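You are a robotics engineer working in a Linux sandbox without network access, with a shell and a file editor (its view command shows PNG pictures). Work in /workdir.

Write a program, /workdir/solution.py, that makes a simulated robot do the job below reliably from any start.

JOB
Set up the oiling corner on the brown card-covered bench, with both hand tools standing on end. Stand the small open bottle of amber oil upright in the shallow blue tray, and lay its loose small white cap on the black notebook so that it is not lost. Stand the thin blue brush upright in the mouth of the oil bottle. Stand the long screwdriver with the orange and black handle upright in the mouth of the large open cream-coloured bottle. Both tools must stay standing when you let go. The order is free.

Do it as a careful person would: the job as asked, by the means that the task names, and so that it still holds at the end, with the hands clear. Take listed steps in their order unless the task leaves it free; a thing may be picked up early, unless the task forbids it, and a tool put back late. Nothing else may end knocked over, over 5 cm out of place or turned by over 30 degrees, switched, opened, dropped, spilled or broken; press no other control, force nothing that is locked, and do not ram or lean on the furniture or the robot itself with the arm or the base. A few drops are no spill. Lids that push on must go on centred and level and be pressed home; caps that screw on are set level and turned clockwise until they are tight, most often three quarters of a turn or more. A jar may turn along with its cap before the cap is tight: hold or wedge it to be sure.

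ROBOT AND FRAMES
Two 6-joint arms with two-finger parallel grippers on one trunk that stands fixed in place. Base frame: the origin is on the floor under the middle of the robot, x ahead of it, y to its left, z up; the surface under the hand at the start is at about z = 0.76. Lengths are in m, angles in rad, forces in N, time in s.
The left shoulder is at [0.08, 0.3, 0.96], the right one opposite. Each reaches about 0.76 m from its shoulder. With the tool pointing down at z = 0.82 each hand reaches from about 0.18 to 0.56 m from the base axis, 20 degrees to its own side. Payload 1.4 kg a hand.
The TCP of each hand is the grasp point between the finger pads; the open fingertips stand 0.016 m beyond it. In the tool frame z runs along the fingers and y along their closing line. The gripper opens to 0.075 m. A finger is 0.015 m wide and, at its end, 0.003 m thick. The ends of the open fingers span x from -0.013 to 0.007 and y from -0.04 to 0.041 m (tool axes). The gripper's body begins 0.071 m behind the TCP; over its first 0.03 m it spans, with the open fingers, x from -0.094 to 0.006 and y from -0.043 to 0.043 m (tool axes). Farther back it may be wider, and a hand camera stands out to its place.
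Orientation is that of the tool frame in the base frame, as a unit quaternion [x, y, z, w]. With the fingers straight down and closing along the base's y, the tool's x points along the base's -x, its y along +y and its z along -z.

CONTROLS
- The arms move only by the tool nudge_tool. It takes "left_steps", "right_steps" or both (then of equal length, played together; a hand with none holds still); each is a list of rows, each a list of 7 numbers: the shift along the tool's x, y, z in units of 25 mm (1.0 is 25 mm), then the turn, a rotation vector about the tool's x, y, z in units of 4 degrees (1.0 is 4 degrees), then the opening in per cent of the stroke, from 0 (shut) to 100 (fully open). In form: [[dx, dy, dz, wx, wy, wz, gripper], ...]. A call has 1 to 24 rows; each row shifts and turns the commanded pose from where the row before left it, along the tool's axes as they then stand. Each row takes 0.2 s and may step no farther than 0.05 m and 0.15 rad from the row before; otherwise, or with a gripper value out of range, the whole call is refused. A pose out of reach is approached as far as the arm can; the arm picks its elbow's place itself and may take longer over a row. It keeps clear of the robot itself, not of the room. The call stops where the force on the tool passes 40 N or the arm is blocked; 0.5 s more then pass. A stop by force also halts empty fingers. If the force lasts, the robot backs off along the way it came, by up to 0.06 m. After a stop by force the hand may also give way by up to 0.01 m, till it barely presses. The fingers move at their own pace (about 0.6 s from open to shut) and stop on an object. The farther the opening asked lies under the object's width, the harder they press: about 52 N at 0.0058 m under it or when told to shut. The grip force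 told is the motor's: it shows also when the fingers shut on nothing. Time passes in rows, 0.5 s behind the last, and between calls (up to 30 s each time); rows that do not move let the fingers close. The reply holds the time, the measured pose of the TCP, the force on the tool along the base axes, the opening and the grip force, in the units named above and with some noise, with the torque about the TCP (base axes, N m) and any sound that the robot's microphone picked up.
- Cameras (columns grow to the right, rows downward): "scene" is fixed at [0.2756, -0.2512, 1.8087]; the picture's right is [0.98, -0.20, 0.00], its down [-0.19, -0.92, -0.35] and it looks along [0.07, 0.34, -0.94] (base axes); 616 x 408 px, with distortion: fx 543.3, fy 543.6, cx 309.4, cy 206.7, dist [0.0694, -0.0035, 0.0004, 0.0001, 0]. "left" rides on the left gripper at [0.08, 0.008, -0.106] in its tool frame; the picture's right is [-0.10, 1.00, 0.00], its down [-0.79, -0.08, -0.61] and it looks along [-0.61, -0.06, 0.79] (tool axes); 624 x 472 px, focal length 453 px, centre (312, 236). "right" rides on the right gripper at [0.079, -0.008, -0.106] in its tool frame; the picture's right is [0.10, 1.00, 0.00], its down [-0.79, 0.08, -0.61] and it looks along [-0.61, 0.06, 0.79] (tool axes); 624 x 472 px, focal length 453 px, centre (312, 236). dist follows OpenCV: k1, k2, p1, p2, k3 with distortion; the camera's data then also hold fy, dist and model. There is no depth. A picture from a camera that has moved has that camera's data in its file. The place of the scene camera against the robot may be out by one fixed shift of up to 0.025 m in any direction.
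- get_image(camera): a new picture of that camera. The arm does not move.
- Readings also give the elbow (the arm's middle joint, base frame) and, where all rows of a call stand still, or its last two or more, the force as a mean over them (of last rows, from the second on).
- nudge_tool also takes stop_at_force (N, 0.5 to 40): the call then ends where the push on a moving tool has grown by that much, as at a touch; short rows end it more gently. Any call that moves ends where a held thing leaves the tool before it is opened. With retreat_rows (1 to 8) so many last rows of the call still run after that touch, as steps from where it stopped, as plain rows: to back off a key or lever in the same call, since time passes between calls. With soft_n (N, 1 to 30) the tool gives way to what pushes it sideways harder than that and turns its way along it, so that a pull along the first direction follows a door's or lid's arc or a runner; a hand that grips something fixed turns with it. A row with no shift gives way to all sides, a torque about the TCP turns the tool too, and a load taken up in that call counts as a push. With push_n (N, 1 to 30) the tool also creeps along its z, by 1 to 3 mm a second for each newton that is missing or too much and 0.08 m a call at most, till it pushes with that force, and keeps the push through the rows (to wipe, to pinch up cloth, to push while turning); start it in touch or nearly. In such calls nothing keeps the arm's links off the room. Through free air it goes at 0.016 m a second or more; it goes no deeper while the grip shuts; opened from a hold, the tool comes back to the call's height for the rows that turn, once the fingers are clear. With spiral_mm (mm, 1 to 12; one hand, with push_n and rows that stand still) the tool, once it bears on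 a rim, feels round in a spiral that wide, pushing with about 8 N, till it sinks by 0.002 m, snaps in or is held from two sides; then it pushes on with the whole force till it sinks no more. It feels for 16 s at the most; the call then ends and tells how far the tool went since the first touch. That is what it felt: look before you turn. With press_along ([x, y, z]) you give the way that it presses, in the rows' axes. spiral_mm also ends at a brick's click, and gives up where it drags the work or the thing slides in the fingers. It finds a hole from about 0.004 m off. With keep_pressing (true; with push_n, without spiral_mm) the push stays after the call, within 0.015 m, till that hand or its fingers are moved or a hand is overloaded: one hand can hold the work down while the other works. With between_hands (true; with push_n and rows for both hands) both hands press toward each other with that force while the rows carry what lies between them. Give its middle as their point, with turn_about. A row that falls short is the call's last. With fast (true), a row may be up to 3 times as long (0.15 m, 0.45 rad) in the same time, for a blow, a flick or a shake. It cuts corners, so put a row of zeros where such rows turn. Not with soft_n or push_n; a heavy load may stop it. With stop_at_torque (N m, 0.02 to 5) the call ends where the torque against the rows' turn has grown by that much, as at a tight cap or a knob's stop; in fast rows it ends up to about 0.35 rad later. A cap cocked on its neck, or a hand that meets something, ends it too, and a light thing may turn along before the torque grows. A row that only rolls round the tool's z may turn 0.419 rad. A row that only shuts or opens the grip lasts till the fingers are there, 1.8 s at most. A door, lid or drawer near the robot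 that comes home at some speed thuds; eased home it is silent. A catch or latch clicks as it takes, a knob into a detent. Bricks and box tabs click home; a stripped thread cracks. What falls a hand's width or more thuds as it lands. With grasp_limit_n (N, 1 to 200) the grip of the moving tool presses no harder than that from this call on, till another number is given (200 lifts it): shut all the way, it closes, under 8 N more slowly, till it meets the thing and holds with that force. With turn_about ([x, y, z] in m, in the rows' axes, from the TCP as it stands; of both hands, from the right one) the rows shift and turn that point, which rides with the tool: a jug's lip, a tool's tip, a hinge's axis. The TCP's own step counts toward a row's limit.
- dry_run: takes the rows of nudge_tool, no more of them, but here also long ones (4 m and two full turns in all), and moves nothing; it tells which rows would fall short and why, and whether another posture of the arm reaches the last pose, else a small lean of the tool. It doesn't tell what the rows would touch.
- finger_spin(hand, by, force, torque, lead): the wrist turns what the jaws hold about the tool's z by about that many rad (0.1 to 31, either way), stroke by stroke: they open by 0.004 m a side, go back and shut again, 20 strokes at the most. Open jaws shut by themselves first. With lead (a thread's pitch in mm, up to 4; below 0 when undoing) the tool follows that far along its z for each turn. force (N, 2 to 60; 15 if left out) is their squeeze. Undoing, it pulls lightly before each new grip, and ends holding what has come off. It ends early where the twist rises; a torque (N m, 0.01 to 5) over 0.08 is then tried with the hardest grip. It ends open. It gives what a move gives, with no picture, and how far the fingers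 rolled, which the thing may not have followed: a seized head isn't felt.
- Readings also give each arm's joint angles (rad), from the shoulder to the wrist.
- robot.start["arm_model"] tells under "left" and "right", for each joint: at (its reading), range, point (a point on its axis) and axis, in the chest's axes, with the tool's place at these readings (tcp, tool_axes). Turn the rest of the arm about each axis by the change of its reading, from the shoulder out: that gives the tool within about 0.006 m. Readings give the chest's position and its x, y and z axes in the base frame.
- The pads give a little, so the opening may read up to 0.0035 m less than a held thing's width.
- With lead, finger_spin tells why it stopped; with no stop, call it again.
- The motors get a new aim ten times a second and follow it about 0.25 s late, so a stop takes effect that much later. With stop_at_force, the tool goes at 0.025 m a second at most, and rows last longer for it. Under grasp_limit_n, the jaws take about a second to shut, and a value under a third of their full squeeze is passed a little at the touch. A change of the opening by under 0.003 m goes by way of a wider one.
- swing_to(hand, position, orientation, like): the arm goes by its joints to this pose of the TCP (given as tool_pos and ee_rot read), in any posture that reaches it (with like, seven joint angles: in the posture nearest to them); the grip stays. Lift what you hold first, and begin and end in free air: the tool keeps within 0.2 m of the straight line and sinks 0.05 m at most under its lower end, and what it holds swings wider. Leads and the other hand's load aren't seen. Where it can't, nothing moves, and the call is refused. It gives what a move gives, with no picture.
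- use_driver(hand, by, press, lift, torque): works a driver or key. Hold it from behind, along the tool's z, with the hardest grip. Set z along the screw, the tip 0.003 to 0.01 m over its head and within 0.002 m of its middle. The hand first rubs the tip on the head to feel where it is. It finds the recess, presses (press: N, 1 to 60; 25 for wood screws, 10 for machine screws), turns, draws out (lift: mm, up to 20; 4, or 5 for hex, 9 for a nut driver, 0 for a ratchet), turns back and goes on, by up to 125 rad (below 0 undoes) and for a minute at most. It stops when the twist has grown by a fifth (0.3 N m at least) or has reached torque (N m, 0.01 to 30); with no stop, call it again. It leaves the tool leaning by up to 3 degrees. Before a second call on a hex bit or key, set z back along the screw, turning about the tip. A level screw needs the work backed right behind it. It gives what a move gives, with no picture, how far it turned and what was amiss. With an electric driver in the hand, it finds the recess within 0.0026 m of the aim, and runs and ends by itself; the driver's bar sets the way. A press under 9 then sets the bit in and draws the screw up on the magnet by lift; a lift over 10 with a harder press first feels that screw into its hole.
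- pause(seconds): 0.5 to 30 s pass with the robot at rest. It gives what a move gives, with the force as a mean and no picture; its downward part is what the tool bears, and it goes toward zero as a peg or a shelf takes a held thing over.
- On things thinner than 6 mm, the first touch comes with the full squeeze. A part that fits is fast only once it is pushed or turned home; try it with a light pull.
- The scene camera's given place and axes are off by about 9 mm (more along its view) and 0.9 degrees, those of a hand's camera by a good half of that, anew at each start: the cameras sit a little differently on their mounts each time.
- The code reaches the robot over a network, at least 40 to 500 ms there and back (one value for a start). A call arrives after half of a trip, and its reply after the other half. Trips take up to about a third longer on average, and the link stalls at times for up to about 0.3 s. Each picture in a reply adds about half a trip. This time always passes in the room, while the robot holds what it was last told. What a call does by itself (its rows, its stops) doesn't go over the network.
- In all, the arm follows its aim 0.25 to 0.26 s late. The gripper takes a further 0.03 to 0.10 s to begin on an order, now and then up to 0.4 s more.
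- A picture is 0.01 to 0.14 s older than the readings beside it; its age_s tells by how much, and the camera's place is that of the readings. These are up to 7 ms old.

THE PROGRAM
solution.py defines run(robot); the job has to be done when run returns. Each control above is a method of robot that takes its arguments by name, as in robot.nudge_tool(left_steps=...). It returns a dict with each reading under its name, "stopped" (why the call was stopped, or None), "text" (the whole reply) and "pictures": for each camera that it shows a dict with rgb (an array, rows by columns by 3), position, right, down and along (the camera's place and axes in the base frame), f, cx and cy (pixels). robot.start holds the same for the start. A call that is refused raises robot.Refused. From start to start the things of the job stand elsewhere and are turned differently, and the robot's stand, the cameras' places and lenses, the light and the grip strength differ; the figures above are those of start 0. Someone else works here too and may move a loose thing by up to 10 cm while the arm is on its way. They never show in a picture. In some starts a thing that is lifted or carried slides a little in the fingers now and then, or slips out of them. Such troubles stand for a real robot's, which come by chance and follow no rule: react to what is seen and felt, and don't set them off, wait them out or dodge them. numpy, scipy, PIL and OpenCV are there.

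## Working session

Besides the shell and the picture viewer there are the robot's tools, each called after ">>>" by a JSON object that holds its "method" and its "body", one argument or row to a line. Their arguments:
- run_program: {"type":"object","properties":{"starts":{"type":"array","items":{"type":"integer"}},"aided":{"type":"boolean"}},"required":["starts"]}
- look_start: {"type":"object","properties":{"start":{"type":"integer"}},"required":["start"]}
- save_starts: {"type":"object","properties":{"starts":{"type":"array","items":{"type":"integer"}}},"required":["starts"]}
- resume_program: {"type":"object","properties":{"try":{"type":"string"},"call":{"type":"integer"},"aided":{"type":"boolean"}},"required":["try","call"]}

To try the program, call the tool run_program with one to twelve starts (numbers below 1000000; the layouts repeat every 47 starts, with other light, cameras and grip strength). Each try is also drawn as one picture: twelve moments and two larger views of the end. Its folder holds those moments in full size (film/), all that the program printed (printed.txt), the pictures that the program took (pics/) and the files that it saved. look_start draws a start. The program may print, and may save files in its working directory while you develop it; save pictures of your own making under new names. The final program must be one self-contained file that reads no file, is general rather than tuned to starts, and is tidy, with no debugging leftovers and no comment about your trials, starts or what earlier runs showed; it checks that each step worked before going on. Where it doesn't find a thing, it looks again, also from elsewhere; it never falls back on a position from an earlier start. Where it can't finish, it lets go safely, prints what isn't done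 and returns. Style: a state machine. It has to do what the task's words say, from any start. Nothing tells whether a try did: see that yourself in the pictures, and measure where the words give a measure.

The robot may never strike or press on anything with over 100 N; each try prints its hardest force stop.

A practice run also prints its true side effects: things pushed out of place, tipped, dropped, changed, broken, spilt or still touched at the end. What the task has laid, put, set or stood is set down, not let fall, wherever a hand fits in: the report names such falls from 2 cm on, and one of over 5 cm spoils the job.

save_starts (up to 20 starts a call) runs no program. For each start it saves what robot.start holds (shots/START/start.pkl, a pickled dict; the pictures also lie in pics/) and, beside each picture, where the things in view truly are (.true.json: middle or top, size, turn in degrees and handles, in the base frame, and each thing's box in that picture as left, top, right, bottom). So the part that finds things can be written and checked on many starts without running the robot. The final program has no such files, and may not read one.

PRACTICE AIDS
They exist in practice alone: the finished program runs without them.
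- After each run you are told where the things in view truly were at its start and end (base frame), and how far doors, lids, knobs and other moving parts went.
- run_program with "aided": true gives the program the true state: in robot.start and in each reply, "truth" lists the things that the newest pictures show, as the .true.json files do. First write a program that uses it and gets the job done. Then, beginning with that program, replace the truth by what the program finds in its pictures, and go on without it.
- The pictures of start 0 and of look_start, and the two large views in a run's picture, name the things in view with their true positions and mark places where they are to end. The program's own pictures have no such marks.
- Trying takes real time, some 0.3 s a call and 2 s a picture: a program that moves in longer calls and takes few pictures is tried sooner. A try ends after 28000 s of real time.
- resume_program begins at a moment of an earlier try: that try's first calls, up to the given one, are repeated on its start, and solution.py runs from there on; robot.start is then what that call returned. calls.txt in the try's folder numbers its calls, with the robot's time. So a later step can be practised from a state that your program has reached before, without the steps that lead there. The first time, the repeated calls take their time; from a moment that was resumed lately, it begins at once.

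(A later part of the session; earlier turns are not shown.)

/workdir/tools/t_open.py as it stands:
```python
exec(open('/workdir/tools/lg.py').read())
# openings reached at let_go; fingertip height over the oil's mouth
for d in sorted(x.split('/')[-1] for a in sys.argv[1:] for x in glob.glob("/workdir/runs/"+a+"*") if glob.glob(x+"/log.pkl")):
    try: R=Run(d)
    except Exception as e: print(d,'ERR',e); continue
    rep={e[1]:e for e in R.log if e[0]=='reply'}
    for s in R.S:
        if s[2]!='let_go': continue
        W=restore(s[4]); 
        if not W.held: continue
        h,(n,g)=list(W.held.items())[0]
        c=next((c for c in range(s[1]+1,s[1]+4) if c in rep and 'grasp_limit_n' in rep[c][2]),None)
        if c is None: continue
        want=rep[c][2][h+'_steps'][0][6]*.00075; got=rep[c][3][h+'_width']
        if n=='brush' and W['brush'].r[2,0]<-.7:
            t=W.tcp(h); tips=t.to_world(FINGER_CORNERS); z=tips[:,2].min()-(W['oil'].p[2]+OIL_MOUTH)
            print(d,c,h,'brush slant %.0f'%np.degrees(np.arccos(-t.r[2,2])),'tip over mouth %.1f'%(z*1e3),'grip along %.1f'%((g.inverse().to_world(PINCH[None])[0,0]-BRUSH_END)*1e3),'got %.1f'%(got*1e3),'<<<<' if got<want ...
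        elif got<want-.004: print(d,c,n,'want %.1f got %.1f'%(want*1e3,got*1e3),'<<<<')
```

>>> {"method": "run_program", "body": {
  "starts": [3013,3008,4000,4003,4011,4019,4022,4024],
  "aided": true
}}

```text
start 3013: the program ran to its end; ended at 472 s after 250 calls; force stops 0; side effects: none; picture: runs/033_start3013/film.png
truly, at the start (base frame, m): small oil bottle middle [0.605, -0.231, 0.809], turned 91.0 degrees; bobbin tray middle [0.47, -0.09, 0.769], turned 90.0 degrees; small lint brush middle [0.354, -0.207, 0.764], turned -83.0 degrees; cross screwdriver middle [0.297, -0.104, 0.777], turned -81.0 degrees; large glue bottle middle [0.508, -0.224, 0.846], turned 98.0 degrees; lid middle [0.37, -0.04, 0.768], turned 90.0 degrees; tally book middle [0.325, 0.148, 0.768], turned 167.0 degrees; masking tape roll middle [0.432, -0.3, 0.782], turned 90.0 degrees; strap snippet middle [0.378, -0.112, 0.762], its own corners [[0.386, -0.121, 0.762], [0.383, -0.102, 0.762], [0.369, -0.104, 0.762], [0.372, -0.123, 0.762]], 100% lying open; shoe upper middle [0.578, 0.111, 0.829], its own corners [[0.586, 0.193, 0.813], [0.522, 0.172, 0.814], [0.567, 0.012, 0.813], [0.644, 0.037, 0.811]], 100% lying open; shoe upper middle [0.577, 0.111, 0.826], its own corners [[0.586, 0.193, 0.811], [0.522, 0.172, 0.81], [0.567, 0.012, 0.81], [0.643, 0.037, 0.809]], 100% lying open; shoe upper middle [0.577, 0.111, 0.824], its own corners [[0.586, 0.193, 0.807], [0.522, 0.172, 0.808], [0.567, 0.012, 0.807], [0.643, 0.037, 0.807]], 100% lying open; shoe upper middle [0.577, 0.111, 0.821], its own corners [[0.586, 0.193, 0.805], [0.522, 0.172, 0.805], [0.567, 0.012, 0.804], [0.643, 0.037, 0.804]], 100% lying open; shoe upper middle [0.578, 0.111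, 0.818], its own corners [[0.586, 0.193, 0.802], [0.522, 0.172, 0.802], [0.568, 0.012, 0.802], [0.643, 0.037, 0.802]], 100% lying open; shoe upper middle [0.578, 0.111, 0.816], its own corners [[0.586, 0.193, 0.8], [0.523, 0.172, 0.8], [0.568, 0.012, 0.8], [0.643, 0.037, 0.8]], 100% lying open; small tape roll middle [0.675, -0.317, 0.766], turned 90.0 degrees
truly, at the end (base frame, m): small oil bottle middle [0.47, -0.093, 0.814], turned 92.0 degrees; bobbin tray middle [0.47, -0.09, 0.769], turned 90.0 degrees; small lint brush middle [0.473, -0.095, 0.825], turned 179.0 degrees; cross screwdriver middle [0.507, -0.22, 0.93], turned 64.0 degrees; large glue bottle middle [0.508, -0.224, 0.846], turned 98.0 degrees; lid middle [0.322, 0.148, 0.781], turned 84.0 degrees; tally book middle [0.325, 0.148, 0.768], turned 167.0 degrees; masking tape roll middle [0.432, -0.3, 0.782], turned 90.0 degrees
end t472 calls 250 cpu 79

start 3008: the program ran to its end; ended at 448 s after 225 calls; force stops 0; side effects: none; picture: runs/033_start3008/film.png
truly, at the start (base frame, m): small oil bottle middle [0.551, -0.172, 0.809], turned -110.0 degrees; bobbin tray middle [0.42, 0.01, 0.769], turned 90.0 degrees; small lint brush middle [0.319, -0.022, 0.767], turned 71.0 degrees; cross screwdriver middle [0.25, -0.02, 0.777], turned 90.0 degrees; large glue bottle middle [0.458, -0.124, 0.846], turned 98.0 degrees; lid middle [0.32, 0.06, 0.768], turned 90.0 degrees; tally book middle [0.267, 0.268, 0.768], turned -172.0 degrees; masking tape roll middle [0.382, -0.2, 0.782], turned 90.0 degrees; shoe upper middle [0.528, 0.211, 0.829], its own corners [[0.536, 0.293, 0.813], [0.472, 0.272, 0.814], [0.517, 0.112, 0.813], [0.594, 0.137, 0.811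]], 100% lying open; shoe upper middle [0.527, 0.211, 0.826], its own corners [[0.536, 0.293, 0.811], [0.472, 0.272, 0.81], [0.517, 0.112, 0.81], [0.593, 0.137, 0.809]], 100% lying open; shoe upper middle [0.527, 0.211, 0.824], its own corners [[0.536, 0.293, 0.807], [0.472, 0.272, 0.808], [0.517, 0.112, 0.807], [0.593, 0.137, 0.807]], 100% lying open; shoe upper middle [0.527, 0.211, 0.821], its own corners [[0.536, 0.293, 0.805], [0.472, 0.272, 0.805], [0.517, 0.112, 0.804], [0.593, 0.137, 0.804]], 100% lying open; shoe upper middle [0.528, 0.211, 0.818], its own corners [[0.536, 0.293, 0.802], [0.472, 0.272, 0.802], [0.518, 0.112, 0.802], [0.593, 0.137, 0.802]], 100% lying open; shoe upper middle [0.528, 0.211, 0.816], its own corners [[0.536, 0.293, 0.8], [0.473, 0.272, 0.8], [0.518, 0.112, 0.8], [0.593, 0.137, 0.8]], 100% lying open; red basket middle [0.577, 0.196, 0.814], turned 108.0 degrees; black insole board pack middle [0.577, 0.196, 0.782], turned 108.0 degrees
truly, at the end (base frame, m): small oil bottle middle [0.419, 0.01, 0.814], turned -115.0 degrees; bobbin tray middle [0.42, 0.01, 0.769], turned 90.0 degrees; small lint brush middle [0.42, 0.011, 0.825], turned 178.0 degrees; cross screwdriver middle [0.456, -0.124, 0.93], turned 166.0 degrees; large glue bottle middle [0.458, -0.124, 0.846], turned 98.0 degrees; lid middle [0.267, 0.266, 0.781], turned 117.0 degrees; tally book middle [0.267, 0.268, 0.768], turned -172.0 degrees; masking tape roll middle [0.382, -0.2, 0.782], turned 90.0 degrees
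end t448 calls 225 cpu 76

start 4000: the program ran to its end; ended at 443 s after 217 calls; force stops 0; side effects: none; picture: runs/033_start4000/film.png
truly, at the start (base frame, m): small oil bottle middle [0.605, -0.231, 0.809], turned 91.0 degrees; bobbin tray middle [0.47, -0.09, 0.769], turned 90.0 degrees; small lint brush middle [0.354, -0.207, 0.764], turned -83.0 degrees; cross screwdriver middle [0.297, -0.104, 0.777], turned -81.0 degrees; large glue bottle middle [0.508, -0.224, 0.846], turned 98.0 degrees; lid middle [0.37, -0.04, 0.768], turned 90.0 degrees; tally book middle [0.325, 0.148, 0.768], turned 167.0 degrees; masking tape roll middle [0.432, -0.3, 0.782], turned 90.0 degrees; strap snippet middle [0.378, -0.112, 0.762], its own corners [[0.386, -0.121, 0.762], [0.383, -0.102, 0.762], [0.369, -0.104, 0.762], [0.372, -0.123, 0.762]], 100% lying open; shoe upper middle [0.578, 0.111, 0.829], its own corners [[0.586, 0.193, 0.813], [0.522, 0.172, 0.814], [0.567, 0.012, 0.813], [0.644, 0.037, 0.811]], 100% lying open; shoe upper middle [0.577, 0.111, 0.826], its own corners [[0.586, 0.193, 0.811], [0.522, 0.172, 0.81], [0.567, 0.012, 0.81], [0.643, 0.037, 0.809]], 100% lying open; shoe upper middle [0.577, 0.111, 0.824], its own corners [[0.586, 0.193, 0.807], [0.522, 0.172, 0.808], [0.567, 0.012, 0.807], [0.643, 0.037, 0.807]], 100% lying open; shoe upper middle [0.577, 0.111, 0.821], its own corners [[0.586, 0.193, 0.805], [0.522, 0.172, 0.805], [0.567, 0.012, 0.804], [0.643, 0.037, 0.804]], 100% lying open; shoe upper middle [0.578, 0.111, 0.818], its own corners [[0.586, 0.193, 0.802], [0.522, 0.172, 0.802], [0.568, 0.012, 0.802], [0.643, 0.037, 0.802]], 100% lying open; shoe upper middle [0.578, 0.111, 0.816], its own corners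 [[0.586, 0.193, 0.8], [0.523, 0.172, 0.8], [0.568, 0.012, 0.8], [0.643, 0.037, 0.8]], 100% lying open; small tape roll middle [0.675, -0.317, 0.766], turned 90.0 degrees
truly, at the end (base frame, m): small oil bottle middle [0.471, -0.091, 0.814], turned 92.0 degrees; bobbin tray middle [0.47, -0.09, 0.769], turned 90.0 degrees; small lint brush middle [0.471, -0.091, 0.825], turned -75.0 degrees; cross screwdriver middle [0.505, -0.224, 0.928], turned 166.0 degrees; large glue bottle middle [0.508, -0.224, 0.846], turned 98.0 degrees; lid middle [0.325, 0.147, 0.781], turned 100.0 degrees; tally book middle [0.325, 0.148, 0.768], turned 167.0 degrees; masking tape roll middle [0.432, -0.3, 0.782], turned 90.0 degrees
reach: the screwdriver seems to have been moved
end t443 calls 217 cpu 66

start 4003: the program ran to its end; ended at 457 s after 249 calls; force stops 0; side effects: none; picture: runs/033_start4003/film.png
truly, at the start (base frame, m): small oil bottle middle [0.696, -0.242, 0.809], turned 90.0 degrees; bobbin tray middle [0.52, -0.09, 0.769], turned 90.0 degrees; small lint brush middle [0.425, -0.143, 0.766], turned 134.0 degrees; cross screwdriver middle [0.35, -0.12, 0.777], turned 90.0 degrees; large glue bottle middle [0.597, -0.287, 0.846], turned 37.0 degrees; lid middle [0.42, -0.04, 0.768], turned 90.0 degrees; tally book middle [0.4, 0.12, 0.768], turned 180.0 degrees; masking tape roll middle [0.482, -0.3, 0.782], turned 90.0 degrees; strap snippet middle [0.428, -0.112, 0.762], its own corners [[0.436, -0.121, 0.762], [0.433, -0.102, 0.762], [0.419, -0.104, 0.762], [0.422, -0.123, 0.762]], 100% lying open; shoe upper middle [0.628, 0.111, 0.829], its own corners [[0.636, 0.193, 0.813], [0.572, 0.172, 0.814], [0.617, 0.012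, 0.813], [0.694, 0.037, 0.811]], 100% lying open; shoe upper middle [0.627, 0.111, 0.826], its own corners [[0.636, 0.193, 0.811], [0.572, 0.172, 0.81], [0.617, 0.012, 0.81], [0.693, 0.037, 0.809]], 100% lying open; shoe upper middle [0.627, 0.111, 0.824], its own corners [[0.636, 0.193, 0.807], [0.572, 0.172, 0.808], [0.617, 0.012, 0.807], [0.693, 0.037, 0.807]], 100% lying open; shoe upper middle [0.627, 0.111, 0.821], its own corners [[0.636, 0.193, 0.805], [0.572, 0.172, 0.805], [0.617, 0.012, 0.804], [0.693, 0.037, 0.804]], 100% lying open; shoe upper middle [0.628, 0.111, 0.818], its own corners [[0.636, 0.193, 0.802], [0.572, 0.172, 0.802], [0.618, 0.012, 0.802], [0.693, 0.037, 0.802]], 100% lying open; shoe upper middle [0.628, 0.111, 0.816], its own corners [[0.636, 0.193, 0.8], [0.573, 0.172, 0.8], [0.618, 0.012, 0.8], [0.693, 0.037, 0.8]], 100% lying open; small tape roll middle [0.725, -0.317, 0.766], turned 90.0 degrees
truly, at the end (base frame, m): small oil bottle middle [0.52, -0.089, 0.814], turned 80.0 degrees; bobbin tray middle [0.52, -0.09, 0.769], turned 90.0 degrees; small lint brush middle [0.521, -0.092, 0.825], turned 180.0 degrees; cross screwdriver middle [0.577, -0.318, 0.928], turned 88.0 degrees; large glue bottle middle [0.579, -0.322, 0.846], turned 37.0 degrees; lid middle [0.401, 0.119, 0.781], turned 85.0 degrees; tally book middle [0.4, 0.12, 0.768], turned -180.0 degrees; masking tape roll middle [0.482, -0.3, 0.782], turned 90.0 degrees
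end t457 calls 249 cpu 80

start 4011: the program ran to its end; ended at 714 s after 362 calls; force stops 0; side effects: none; picture: runs/033_start4011/film.png
truly, at the start (base frame, m): small oil bottle middle [0.646, -0.142, 0.809], turned 90.0 degrees; bobbin tray middle [0.47, 0.01, 0.769], turned 90.0 degrees; small lint brush middle [0.374, -0.071, 0.766], turned -90.0 degrees; cross screwdriver middle [0.307, -0.002, 0.777], turned 82.0 degrees; large glue bottle middle [0.548, -0.149, 0.846], turned 1.0 degrees; lid middle [0.37, 0.06, 0.768], turned 90.0 degrees; tally book middle [0.322, 0.245, 0.768], turned 175.0 degrees; masking tape roll middle [0.432, -0.2, 0.782], turned 90.0 degrees; shoe upper middle [0.578, 0.211, 0.829], its own corners [[0.586, 0.293, 0.813], [0.522, 0.272, 0.814], [0.567, 0.112, 0.813], [0.644, 0.137, 0.811]], 100% lying open; shoe upper middle [0.577, 0.211, 0.826], its own corners [[0.586, 0.293, 0.811], [0.522, 0.272, 0.81], [0.567, 0.112, 0.81], [0.643, 0.137, 0.809]], 100% lying open; shoe upper middle [0.577, 0.211, 0.824], its own corners [[0.586, 0.293, 0.807], [0.522, 0.272, 0.808], [0.567, 0.112, 0.807], [0.643, 0.137, 0.807]], 100% lying open; shoe upper middle [0.577, 0.211, 0.821], its own corners [[0.586, 0.293, 0.805], [0.522, 0.272, 0.805], [0.567, 0.112, 0.804], [0.643, 0.137, 0.804]], 100% lying open; shoe upper middle [0.578, 0.211, 0.818], its own corners [[0.586, 0.293, 0.802], [0.522, 0.272, 0.802], [0.568, 0.112, 0.802], [0.643, 0.137, 0.802]], 100% lying open; shoe upper middle [0.578, 0.211, 0.816], its own corners [[0.586, 0.293, 0.8], [0.523, 0.272, 0.8], [0.568, 0.112, 0.8], [0.643, 0.137, 0.8]], 100% lying open; red basket middle [0.627, 0.196, 0.814], turned 108.0 degrees; black insole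 board pack middle [0.627, 0.196, 0.782], turned 108.0 degrees
truly, at the end (base frame, m): small oil bottle middle [0.472, 0.009, 0.814], turned 90.0 degrees; bobbin tray middle [0.47, 0.01, 0.769], turned 90.0 degrees; small lint brush middle [0.473, 0.008, 0.825], turned 180.0 degrees; cross screwdriver middle [0.524, -0.176, 0.93], turned 104.0 degrees; large glue bottle middle [0.526, -0.18, 0.846], turned 1.0 degrees; lid middle [0.32, 0.242, 0.781], turned 107.0 degrees; tally book middle [0.322, 0.245, 0.768], turned 175.0 degrees; masking tape roll middle [0.432, -0.2, 0.782], turned 90.0 degrees
end t714 calls 362 cpu 105

start 4019: the program ran to its end; ended at 557 s after 250 calls; force stops 0; side effects: none; picture: runs/033_start4019/film.png
truly, at the start (base frame, m): small oil bottle middle [0.613, -0.145, 0.809], turned -105.0 degrees; bobbin tray middle [0.47, 0.01, 0.769], turned 90.0 degrees; small lint brush middle [0.376, -0.091, 0.764], turned 50.0 degrees; cross screwdriver middle [0.281, 0.011, 0.777], turned 93.0 degrees; large glue bottle middle [0.508, -0.124, 0.846], turned 98.0 degrees; lid middle [0.37, 0.06, 0.768], turned 90.0 degrees; tally book middle [0.297, 0.266, 0.768], turned -91.0 degrees; masking tape roll middle [0.432, -0.2, 0.782], turned 90.0 degrees; shoe upper middle [0.578, 0.211, 0.829], its own corners [[0.586, 0.293, 0.813], [0.522, 0.272, 0.814], [0.567, 0.112, 0.813], [0.644, 0.137, 0.811]], 100% lying open; shoe upper middle [0.577, 0.211, 0.826], its own corners [[0.586, 0.293, 0.811], [0.522, 0.272, 0.81], [0.567, 0.112, 0.81], [0.643, 0.137, 0.809]], 100% lying open; shoe upper middle [0.577, 0.211, 0.824], its own corners [[0.586, 0.293, 0.807], [0.522, 0.272, 0.808], [0.567, 0.112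, 0.807], [0.643, 0.137, 0.807]], 100% lying open; shoe upper middle [0.577, 0.211, 0.821], its own corners [[0.586, 0.293, 0.805], [0.522, 0.272, 0.805], [0.567, 0.112, 0.804], [0.643, 0.137, 0.804]], 100% lying open; shoe upper middle [0.578, 0.211, 0.818], its own corners [[0.586, 0.293, 0.802], [0.522, 0.272, 0.802], [0.568, 0.112, 0.802], [0.643, 0.137, 0.802]], 100% lying open; shoe upper middle [0.578, 0.211, 0.816], its own corners [[0.586, 0.293, 0.8], [0.523, 0.272, 0.8], [0.568, 0.112, 0.8], [0.643, 0.137, 0.8]], 100% lying open; red basket middle [0.627, 0.196, 0.814], turned 108.0 degrees; black insole board pack middle [0.627, 0.196, 0.782], turned 108.0 degrees
truly, at the end (base frame, m): small oil bottle middle [0.471, 0.011, 0.814], turned -119.0 degrees; bobbin tray middle [0.47, 0.01, 0.769], turned 90.0 degrees; small lint brush middle [0.472, 0.013, 0.825], turned 179.0 degrees; cross screwdriver middle [0.51, -0.122, 0.93], turned 30.0 degrees; large glue bottle middle [0.509, -0.124, 0.846], turned 98.0 degrees; lid middle [0.293, 0.262, 0.781], turned 102.0 degrees; tally book middle [0.297, 0.266, 0.768], turned -91.0 degrees
carry: the left arm stopped: stopped in row 8 (left hand): the held thing left the tool; the commanded pose is now the measured one
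end t557 calls 250 cpu 79

start 4022: the program ran to its end; ended at 701 s after 341 calls; force stops 1, the hardest at 40 N; side effects: none; picture: runs/033_start4022/film.png
truly, at the start (base frame, m): small oil bottle middle [0.704, -0.207, 0.809], turned -5.0 degrees; bobbin tray middle [0.52, -0.04, 0.769], turned 90.0 degrees; small lint brush middle [0.449, -0.181, 0.764], turned 1.0 degrees; cross screwdriver middle [0.347, -0.166, 0.775], turned 82.0 degrees; large glue bottle middle [0.609, -0.246, 0.846], turned -114.0 degrees; lid middle [0.42, 0.01, 0.768], turned 90.0 degrees; tally book middle [0.359, 0.181, 0.768], turned -166.0 degrees; masking tape roll middle [0.482, -0.25, 0.782], turned 90.0 degrees; strap snippet middle [0.428, -0.062, 0.762], its own corners [[0.436, -0.071, 0.762], [0.433, -0.052, 0.762], [0.419, -0.054, 0.762], [0.422, -0.073, 0.762]], 100% lying open; shoe upper middle [0.628, 0.161, 0.829], its own corners [[0.636, 0.243, 0.813], [0.572, 0.222, 0.814], [0.617, 0.062, 0.813], [0.694, 0.087, 0.811]], 100% lying open; shoe upper middle [0.627, 0.161, 0.826], its own corners [[0.636, 0.243, 0.811], [0.572, 0.222, 0.81], [0.617, 0.062, 0.81], [0.693, 0.087, 0.809]], 100% lying open; shoe upper middle [0.627, 0.161, 0.824], its own corners [[0.636, 0.243, 0.807], [0.572, 0.222, 0.808], [0.617, 0.062, 0.807], [0.693, 0.087, 0.807]], 100% lying open; shoe upper middle [0.627, 0.161, 0.821], its own corners [[0.636, 0.243, 0.805], [0.572, 0.222, 0.805], [0.617, 0.062, 0.804], [0.693, 0.087, 0.804]], 100% lying open; shoe upper middle [0.628, 0.161, 0.818], its own corners [[0.636, 0.243, 0.802], [0.572, 0.222, 0.802], [0.618, 0.062, 0.802], [0.693, 0.087, 0.802]], 100% lying open; shoe upper middle [0.628, 0.161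, 0.816], its own corners [[0.636, 0.243, 0.8], [0.573, 0.222, 0.8], [0.618, 0.062, 0.8], [0.693, 0.087, 0.8]], 100% lying open; red basket middle [0.677, 0.146, 0.814], turned 108.0 degrees
truly, at the end (base frame, m): small oil bottle middle [0.518, -0.04, 0.814], turned 5.0 degrees; bobbin tray middle [0.52, -0.04, 0.769], turned 90.0 degrees; small lint brush middle [0.52, -0.039, 0.825], turned -179.0 degrees; cross screwdriver middle [0.594, -0.28, 0.93], turned -173.0 degrees; large glue bottle middle [0.597, -0.281, 0.846], turned -117.0 degrees; lid middle [0.355, 0.179, 0.781], turned 120.0 degrees; tally book middle [0.359, 0.181, 0.768], turned -166.0 degrees; masking tape roll middle [0.482, -0.25, 0.782], turned 90.0 degrees
grasp: the right arm stopped: stopped in row 1 (right hand): the force on the tool passed its limit at 40 N (the readings are from after the stop); the commanded pose is now the measured one
end t700 calls 341 cpu 99

start 4024: the program ran to its end; ended at 716 s after 383 calls; force stops 0; side effects: none; picture: runs/033_start4024/film.png
truly, at the start (base frame, m): small oil bottle middle [0.646, -0.242, 0.809], turned 90.0 degrees; bobbin tray middle [0.47, -0.09, 0.769], turned 90.0 degrees; small lint brush middle [0.38, -0.16, 0.766], turned 90.0 degrees; cross screwdriver middle [0.314, -0.194, 0.775], turned -105.0 degrees; large glue bottle middle [0.546, -0.276, 0.846], turned 118.0 degrees; lid middle [0.37, -0.04, 0.768], turned 90.0 degrees; tally book middle [0.308, 0.106, 0.768], turned -2.0 degrees; masking tape roll middle [0.432, -0.3, 0.782], turned 90.0 degrees; strap snippet middle [0.378, -0.112, 0.762], its own corners [[0.386, -0.121, 0.762], [0.383, -0.102, 0.762], [0.369, -0.104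, 0.762], [0.372, -0.123, 0.762]], 100% lying open; shoe upper middle [0.578, 0.111, 0.829], its own corners [[0.586, 0.193, 0.813], [0.522, 0.172, 0.814], [0.567, 0.012, 0.813], [0.644, 0.037, 0.811]], 100% lying open; shoe upper middle [0.577, 0.111, 0.826], its own corners [[0.586, 0.193, 0.811], [0.522, 0.172, 0.81], [0.567, 0.012, 0.81], [0.643, 0.037, 0.809]], 100% lying open; shoe upper middle [0.577, 0.111, 0.824], its own corners [[0.586, 0.193, 0.807], [0.522, 0.172, 0.808], [0.567, 0.012, 0.807], [0.643, 0.037, 0.807]], 100% lying open; shoe upper middle [0.577, 0.111, 0.821], its own corners [[0.586, 0.193, 0.805], [0.522, 0.172, 0.805], [0.567, 0.012, 0.804], [0.643, 0.037, 0.804]], 100% lying open; shoe upper middle [0.578, 0.111, 0.818], its own corners [[0.586, 0.193, 0.802], [0.522, 0.172, 0.802], [0.568, 0.012, 0.802], [0.643, 0.037, 0.802]], 100% lying open; shoe upper middle [0.578, 0.111, 0.816], its own corners [[0.586, 0.193, 0.8], [0.523, 0.172, 0.8], [0.568, 0.012, 0.8], [0.643, 0.037, 0.8]], 100% lying open; small tape roll middle [0.675, -0.317, 0.766], turned 90.0 degrees
truly, at the end (base frame, m): small oil bottle middle [0.469, -0.091, 0.814], turned 80.0 degrees; bobbin tray middle [0.47, -0.09, 0.769], turned 90.0 degrees; small lint brush middle [0.469, -0.09, 0.825], turned 179.0 degrees; cross screwdriver middle [0.527, -0.299, 0.93], turned 123.0 degrees; large glue bottle middle [0.53, -0.301, 0.846], turned 117.0 degrees; lid middle [0.309, 0.111, 0.781], turned 116.0 degrees; tally book middle [0.308, 0.106, 0.768], turned -2.0 degrees; masking tape roll middle [0.432, -0.3, 0.782], turned 90.0 degrees
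end t716 calls 383 cpu 160
```

```bash
cd /workdir; cd tools; export OMP_NUM_THREADS=1 OPENBLAS_NUM_THREADS=1; python t_truth.py 033; python t_open.py 033; cd ../runs; grep -B12 -A14 "force on the tool passed" 033_start4022/dev.txt | cut -c1-150 | head -60; for d in 033_start4011 033_start4024; do grep "^REACH\|lean" $d/dev.txt | cut -c1-100; done
```

```text
033_start3008
  END oil-tray [-1.  0.] cap-nb [ 0. -2. 13.] brush [ 1.  1. 11.] 90 scr [-2.  0. 84.] 89
033_start3013
  END oil-tray [ 0. -3.] cap-nb [-3.  0. 13.] brush [ 3. -2. 11.] 90 scr [-1.  4. 84.] 88
033_start4000
  L31 c97 reach/brush screwdriver [  0.287  -0.151   0.777 -81.   ] d [-10. -47.   0.   0.]
  END oil-tray [ 1. -1.] cap-nb [ 0. -1. 13.] brush [ 0.  0. 11.] 88 scr [-3.  0. 82.] 89
033_start4003
  L19 c58 choose/cap notebook [   0.4      0.12     0.768 -180.   ] d [   0.    0.    0. -360.]
  END oil-tray [0. 1.] cap-nb [ 1. -1. 13.] brush [ 1. -3. 11.] 90 scr [-2.  4. 82.] 88
033_start4011
  END oil-tray [ 2. -1.] cap-nb [-2. -3. 13.] brush [ 1. -1. 11.] 90 scr [-2.  4. 84.] 85
033_start4019
  END oil-tray [1. 1.] cap-nb [-4. -4. 13.] brush [ 1.  2. 11.] 90 scr [ 1.  2. 84.] 87
033_start4022
  L41 c148 choose/brush brush [ 0.453 -0.181  0.764  1.   ] d [4. 0. 0. 0.]
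  END oil-tray [-2.  0.] cap-nb [-4. -2. 13.] brush [ 2.  1. 11.] 90 scr [-3.  1. 84.] 89
033_start4024
  END oil-tray [-1. -1.] cap-nb [ 1.  5. 13.] brush [ 0.  1. 11.] 90 scr [-3.  2. 84.] 87
033_start3008 135 right brush slant 55 tip over mouth 2.1 grip along 9.5 got 33.6 
033_start3013 161 right brush slant 84 tip over mouth 8.2 grip along 7.5 got 33.8 
033_start4000 136 right brush slant 80 tip over mouth 6.1 grip along 7.9 got 33.8 
033_start4003 165 right brush slant 84 tip over mouth 6.1 grip along 10.9 got 34.0 
033_start4011 166 left brush slant 55 tip over mouth 1.1 grip along 10.4 got 33.5 
033_start4019 145 right brush slant 54 tip over mouth 1.7 grip along 10.8 got 33.5 
033_start4022 193 right brush slant 49 tip over mouth 6.5 grip along 13.3 got 34.4 
033_start4024 194 right brush slant 54 tip over mouth 4.9 grip along 7.9 got 33.8 
   L37 c132 s tra+0.98/0.9 not+0.92/1.0 glu+0.89/1.0 oil+0.76/0.8 cap+0.96/1.0 scr+0.87/1.0 bru+0.91/1.0
FIND brush c132 t296 cpu67  
PLAN brush c132 t296 cpu67  
REACH brush c132 t296 cpu67 right brush m1.65 w9 tilt35 
   L38 c135 s tra+0.98/0.9 not+0.91/1.0 glu+0.88/1.0 oil+0.74/0.8 cap+0.96/1.0 bru+0.90/0.5
   L39 c136 r tra+0.97/0.6 oil+0.70/0.4 scr+0.89/0.5 bru+0.94/0.9
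      settle 3.0: 3.0 1.8 strain 4.2 err [-1.2 -1.2 -0.5]
      settle 3.0: 36.4 3.4 1.3 strain 5.6 err [-1.   0.2 -0.8]
   L40 c140 r tra+0.91/0.5 oil+0.43/0.3 scr+0.90/0.5 bru+0.90/0.7
      settle 1.7: 14.8 0.9 strain 4.3 err [ 0.7 -0.   0.5]
      settle 3.5: 10.4 5.1 4.6 strain 13.5 err [-2.5 -0.5  3.8]
GRASP brush c143 t316 cpu69  
      TEXT ["right joints allow a turn about the tool's z of: [1.745, -2.443]", 'stops so far: 1, the hardest at 40 N', 'stopped in row 1 (right hand)
grasp: the right arm stopped: stopped in row 1 (right hand): the force on the tool passed its limit at 40 N (the readings are from after the stop); th
RECOVER brush c144 t317 cpu69  
CHOOSE brush c146 t320 cpu69  
   L41 c148 s tra+0.98/0.9 not+0.92/1.0 glu+0.89/1.0 oil+0.75/0.8 cap+0.96/1.0 scr+0.87/1.0 bru+0.87/1.0
FIND brush c148 t324 cpu69  
PLAN brush c148 t324 cpu69  
REACH brush c148 t324 cpu70 right brush m1.36 w9 tilt40 
   L42 c150 s tra+0.98/0.9 not+0.91/1.0 glu+0.88/1.0 oil+0.74/0.8 cap+0.96/1.0 scr~0.50/0.2 bru+0.89/0.7
   L43 c151 r tra+1.00/0.7 oil+0.61/0.4 scr+0.79/0.6 bru+0.91/0.7
      settle 3.0: 3.4 1.4 strain 7.7 err [-0.6  1.   0.8]
      settle 3.0: 37.0 1.7 strain 6.3 err [-1.  -1.2  0.7]
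   L44 c154 r tra+0.98/0.5 oil-0.37/0.4 scr+0.84/0.5 bru+0.86/0.6
      settle 1.7: 16.0 1.0 strain 4.9 err [0.8 0.2 0.4]
      settle 3.5: 10.1 3.9 3.4 strain 10.0 err [-1.1  0.3  3.2]
GRASP brush c157 t341 cpu71  
REACH cap c31 t92 cpu25 left cap m1.79 w28 tilt29 
REACH oil c63 t148 cpu34 right glue m1.44 w27 tilt40 
REACH oil c93 t197 cpu41 right oil m1.22 w22 tilt40 
REACH brush c131 t278 cpu63 left brush m1.73 w9 tilt34 
REACH screwdriver c179 t379 cpu73 right screwdriver m1.81 w32 tilt18 
CHOOSE screwdriver c234 t468 cpu81  lean 0.4
REACH screwdriver c245 t500 cpu85 right screwdriver m1.79 w32 tilt79 
CHOOSE screwdriver c294 t576 cpu91  lean 0.4
REACH screwdriver c303 t603 cpu95 right screwdriver m1.71 w32 tilt57 
CHOOSE screwdriver c343 t666 cpu100  lean 0.3
CHOOSE screwdriver c352 t689 cpu102  lean 1.7
CHOOSE cap c354 t694 cpu102  lean 2.0
CHOOSE oil c355 t694 cpu103  lean 2.2
CHOOSE brush c360 t708 cpu105  lean 2.2
REACH cap c33 t78 cpu19 right cap m1.80 w28 tilt29 
REACH oil c61 t122 cpu50 right glue m1.45 w27 tilt40 
REACH oil c94 t195 cpu85 right glue m1.43 w27 tilt40 
REACH oil c121 t260 cpu98 right oil m1.23 w22 tilt40 
REACH brush c154 t337 cpu120 right brush m1.78 w9 tilt35 
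REACH screwdriver c206 t428 cpu131 right screwdriver m1.86 w32 tilt8 
CHOOSE screwdriver c260 t509 cpu138  lean 0.3
REACH screwdriver c270 t534 cpu141 right screwdriver m1.80 w32 tilt79 
CHOOSE screwdriver c314 t592 cpu146  lean 0.3
REACH screwdriver c324 t620 cpu149 right screwdriver m1.55 w32 tilt52 
CHOOSE screwdriver c364 t676 cpu154  lean 0.3
CHOOSE screwdriver c373 t696 cpu156  lean 1.6
CHOOSE cap c375 t700 cpu156  lean 2.1
CHOOSE oil c376 t700 cpu157  lean 2.5
CHOOSE brush c381 t712 cpu159  lean 2.9
```

```bash
cd /workdir; tools/build.sh final; cp solution.py /tmp/final_034.py; rm -rf src_033; cp -r src src_033; (cd tools; python t_unused.py); sed -n 1,58p src/a_geometry.py; sed -n 1,94p src/c_vision.py; grep -n "open(\|pickle\|truth\|import" solution.py
```

```text
1826 solution.py
never read: ['_', '__getitem__', '__init__', '__matmul__', 'numpy']
undefined: ['np', 'refusal', 'trouble']
risk_of_spilling {'q'}
risk_of_falling {'way'}
"""Sets up the oiling corner: the cap on the notebook, the oil bottle in the tray, the brush standing in the oil
bottle and the screwdriver standing in the cream bottle.

The things are found by matching their outlines in the pictures. One Kalman filter (World) holds their poses together
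with the errors of the arms and cameras; Planner picks grips, viewpoints and routes that keep clear of everything
known; Arms drives the soft joints along them; Job is the state machine that does and checks the steps.
"""
import collections
import contextlib
import copy
import itertools

import cv2
import numpy as np
from scipy.spatial import ConvexHull
from scipy.spatial.transform import Rotation

UP = np.array([0.0, 0.0, 1.0])
BENCH = 0.761


# ---------------------------------------------------------------- geometry

def spin(axis, angle):
    """Rotation matrices about a coordinate axis."""
    angle = np.asarray(angle, float)
    i, j = (axis + 1) % 3, (axis + 2) % 3
    m = np.zeros(angle.shape + (3, 3))
    m[..., axis, axis] = 1
    m[..., i, i] = m[..., j, j] = np.cos(angle)
    m[..., j, i] = np.sin(angle)
    m[..., i, j] = -np.sin(angle)
    return m


def norm(v):
    return np.sqrt(np.sum(np.square(v), axis=-1))


def unit(v):
    return v / np.maximum(norm(v), 1e-12)[..., None]


class Pose:
    """A position and a rotation matrix, or arrays of them."""

    def __init__(self, p=(0.0, 0.0, 0.0), r=np.eye(3)):
        self.p, self.r = np.asarray(p, float), np.asarray(r, float)

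    def __matmul__(self, other):
        return Pose(self.p + (self.r @ other.p[..., None])[..., 0], self.r @ other.r)

    def __getitem__(self, index):
        return Pose(self.p[index], self.r[index])

    def inverse(self):
        back = np.swapaxes(self.r, -1, -2)
        return Pose(-(back @ self.p[..., None])[..., 0], back)

# ------------------------------------------------------------------ vision

def ramp(value, low, high):
    """0 at low, 1 at high."""
    return np.clip((value - low) / (high - low), 0, 1)


def sample(image, pixels):
    """The image's values at pixels of any shape."""
    flat = np.clip(pixels, -9, 9999).astype(np.float32).reshape(-1, 2)
    rows = np.concatenate([flat, np.zeros((-len(flat) % 512 or 512, 2), np.float32)]).reshape(-1, 512, 2)
    values = cv2.remap(image, rows, None, cv2.INTER_LINEAR, borderMode=cv2.BORDER_REPLICATE)
    return values.reshape((-1,) + image.shape[2:])[:len(flat)].reshape(pixels.shape[:-1] + image.shape[2:])


def camera_of(picture):
    u, _, v = np.linalg.svd(np.stack([picture["right"], picture["down"], picture["along"]], 1))
    return Pose(picture["position"], u @ v)


class View:
    """One picture, freed of distortion, with maps of how far each pixel has each tone."""

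    def __init__(self, picture, camera):
        self.camera, self.focal = camera, picture["f"]
        self.lens = np.array([[picture["f"], 0, picture["cx"] - 0.5],
                              [0, picture.get("fy", picture["f"]), picture["cy"] - 0.5], [0, 0, 1]])
        image = np.asarray(picture["rgb"], np.float32)
        inside = np.ones(image.shape[:2], np.float32)
        if "dist" in picture:
            image, inside = (cv2.undistort(i, self.lens, np.array(picture["dist"], float)) for i in (image, inside))
        self.open = cv2.erode((inside > 0.99).astype(np.float32), np.ones((5, 5)), borderValue=0)
        self.image = cv2.GaussianBlur(image, (0, 0), 0.7)
        self.log = np.log(self.image + 10)
        light = self.log.mean(2)
        self.tones = {"brighter": light / 0.3, "hole": -light / 0.3}
        self.blockers, self.least_shown = None, 0.45

    def project(self, points):
        local = self.camera.to_local(points) @ self.lens.T
        return local[..., :2] / np.maximum(local[..., 2:], 1e-3)

    def pixel_size(self, point):
        return max(self.camera.to_local(point[None])[0, 2], 0.03) / self.focal

    def cover(self, points):
        """Leave out what lies behind a convex body."""
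        ahead = points[self.camera.to_local(points)[:, 2] > 0.01]
        if len(ahead) > 2:
            cv2.fillConvexPoly(self.open, cv2.convexHull(self.project(ahead).round().astype(np.int32)), 0)

    def judge_tones(self, earlier):
        """Make the tone maps, judged against the bench card's colour, and return that colour."""
        x, y = np.meshgrid(np.arange(0.2, 0.7, 0.005), np.arange(-0.35, 0.3, 0.005))
        pixels = self.project(np.c_[x.ravel(), y.ravel(), np.full(x.size, BENCH)])
        colours = sample(self.log, pixels)[sample(self.open, pixels) > 0.5]
        warm = colours[(np.abs(np.diff(colours) + 0.23) < 0.2).all(1) & (colours[:, 1] > np.log(55))]
        card = np.log([180.0, 153.0, 128.0]) if earlier is None else earlier
        if len(warm) > 150:
            colour = np.median(warm, 0)
            card = colour if earlier is None else (colour + card + (colour - card).mean()) / 2
        red, green, blue = np.moveaxis(self.log - card.astype(np.float32), -1, 0)
        light, a, b = (red + green + blue) / 3, green - red, blue - green
        self.tones.update(
            darker=np.minimum(-light, 0.8) / 0.3,
            slate=ramp(a + b, 0.2, 0.5) * ramp(light, -0.9, -0.6) * ramp(a + b, 1.5, 1.2),
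            blue=ramp(a + b, 0.3, 0.8) * ramp(light, -1.6, -1.2),
            black=ramp(light, -0.2, -0.5) * ramp(a, -0.15, 0) * ramp(a + b, 1.0, 0.75),
            white=np.maximum(ramp(a + b, 0.12, 0.24) * ramp(light, -0.25, 0), ramp(light, 0.2, 0.4))
            * ramp(a + b, 0.55, 0.43),
            grey=ramp(a + b, 0.02, 0.17) * ramp(a + b, 0.5, 0.35),
            cream=ramp(a, 0.03, 0.09) * ramp(light, -0.5, -0.25) * ramp(b, 0.14, 0.07),
            amber=ramp(b, -0.06, -0.2) * ramp(a, -0.2, -0.1) * ramp(light, 0.25, 0.05),
            orange=ramp(a, -0.06, -0.18) * ramp(b, -0.03, -0.1) * ramp(a, -0.8, -0.6),
            red=ramp(a, -0.4, -0.8))
        self.tones["handle"] = np.minimum(self.tones["orange"] + ramp(light, -0.4, -0.8) * ramp(a + b, 0.0, 0.14), 1)
        return card

    def contrast(self, tone, inner, outer):
        """About 1 where an outline of this tone passes between the inner and the outer pixel."""
        if tone.startswith("all "):
            return sample(self.tones[tone[4:]], (inner + outer) / 2)
        if tone == "other":
            return norm(sample(self.log, inner) - sample(self.log, outer)) / 0.4
        if tone == "line":
            middle, *sides = (sample(self.tones["brighter"], inner + share * (outer - inner))
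                              for share in (0.5, -0.25, 1.25))
            return 1.5 * (middle - 0.7 * np.maximum(*sides) - 0.3 * np.minimum(*sides))
        return sample(self.tones[tone], inner) - sample(self.tones[tone], outer)

    def contours(self, kind, pose, share=1.0):
        """For each outline: tone, grain, unhidden points on it in the thing's frame, their normals in the picture."""
        for points, tone, count, grain in kind.outlines:
8:import collections
9:import contextlib
10:import copy
11:import itertools
13:import cv2
14:import numpy as np
15:from scipy.spatial import ConvexHull
16:from scipy.spatial.transform import Rotation
```

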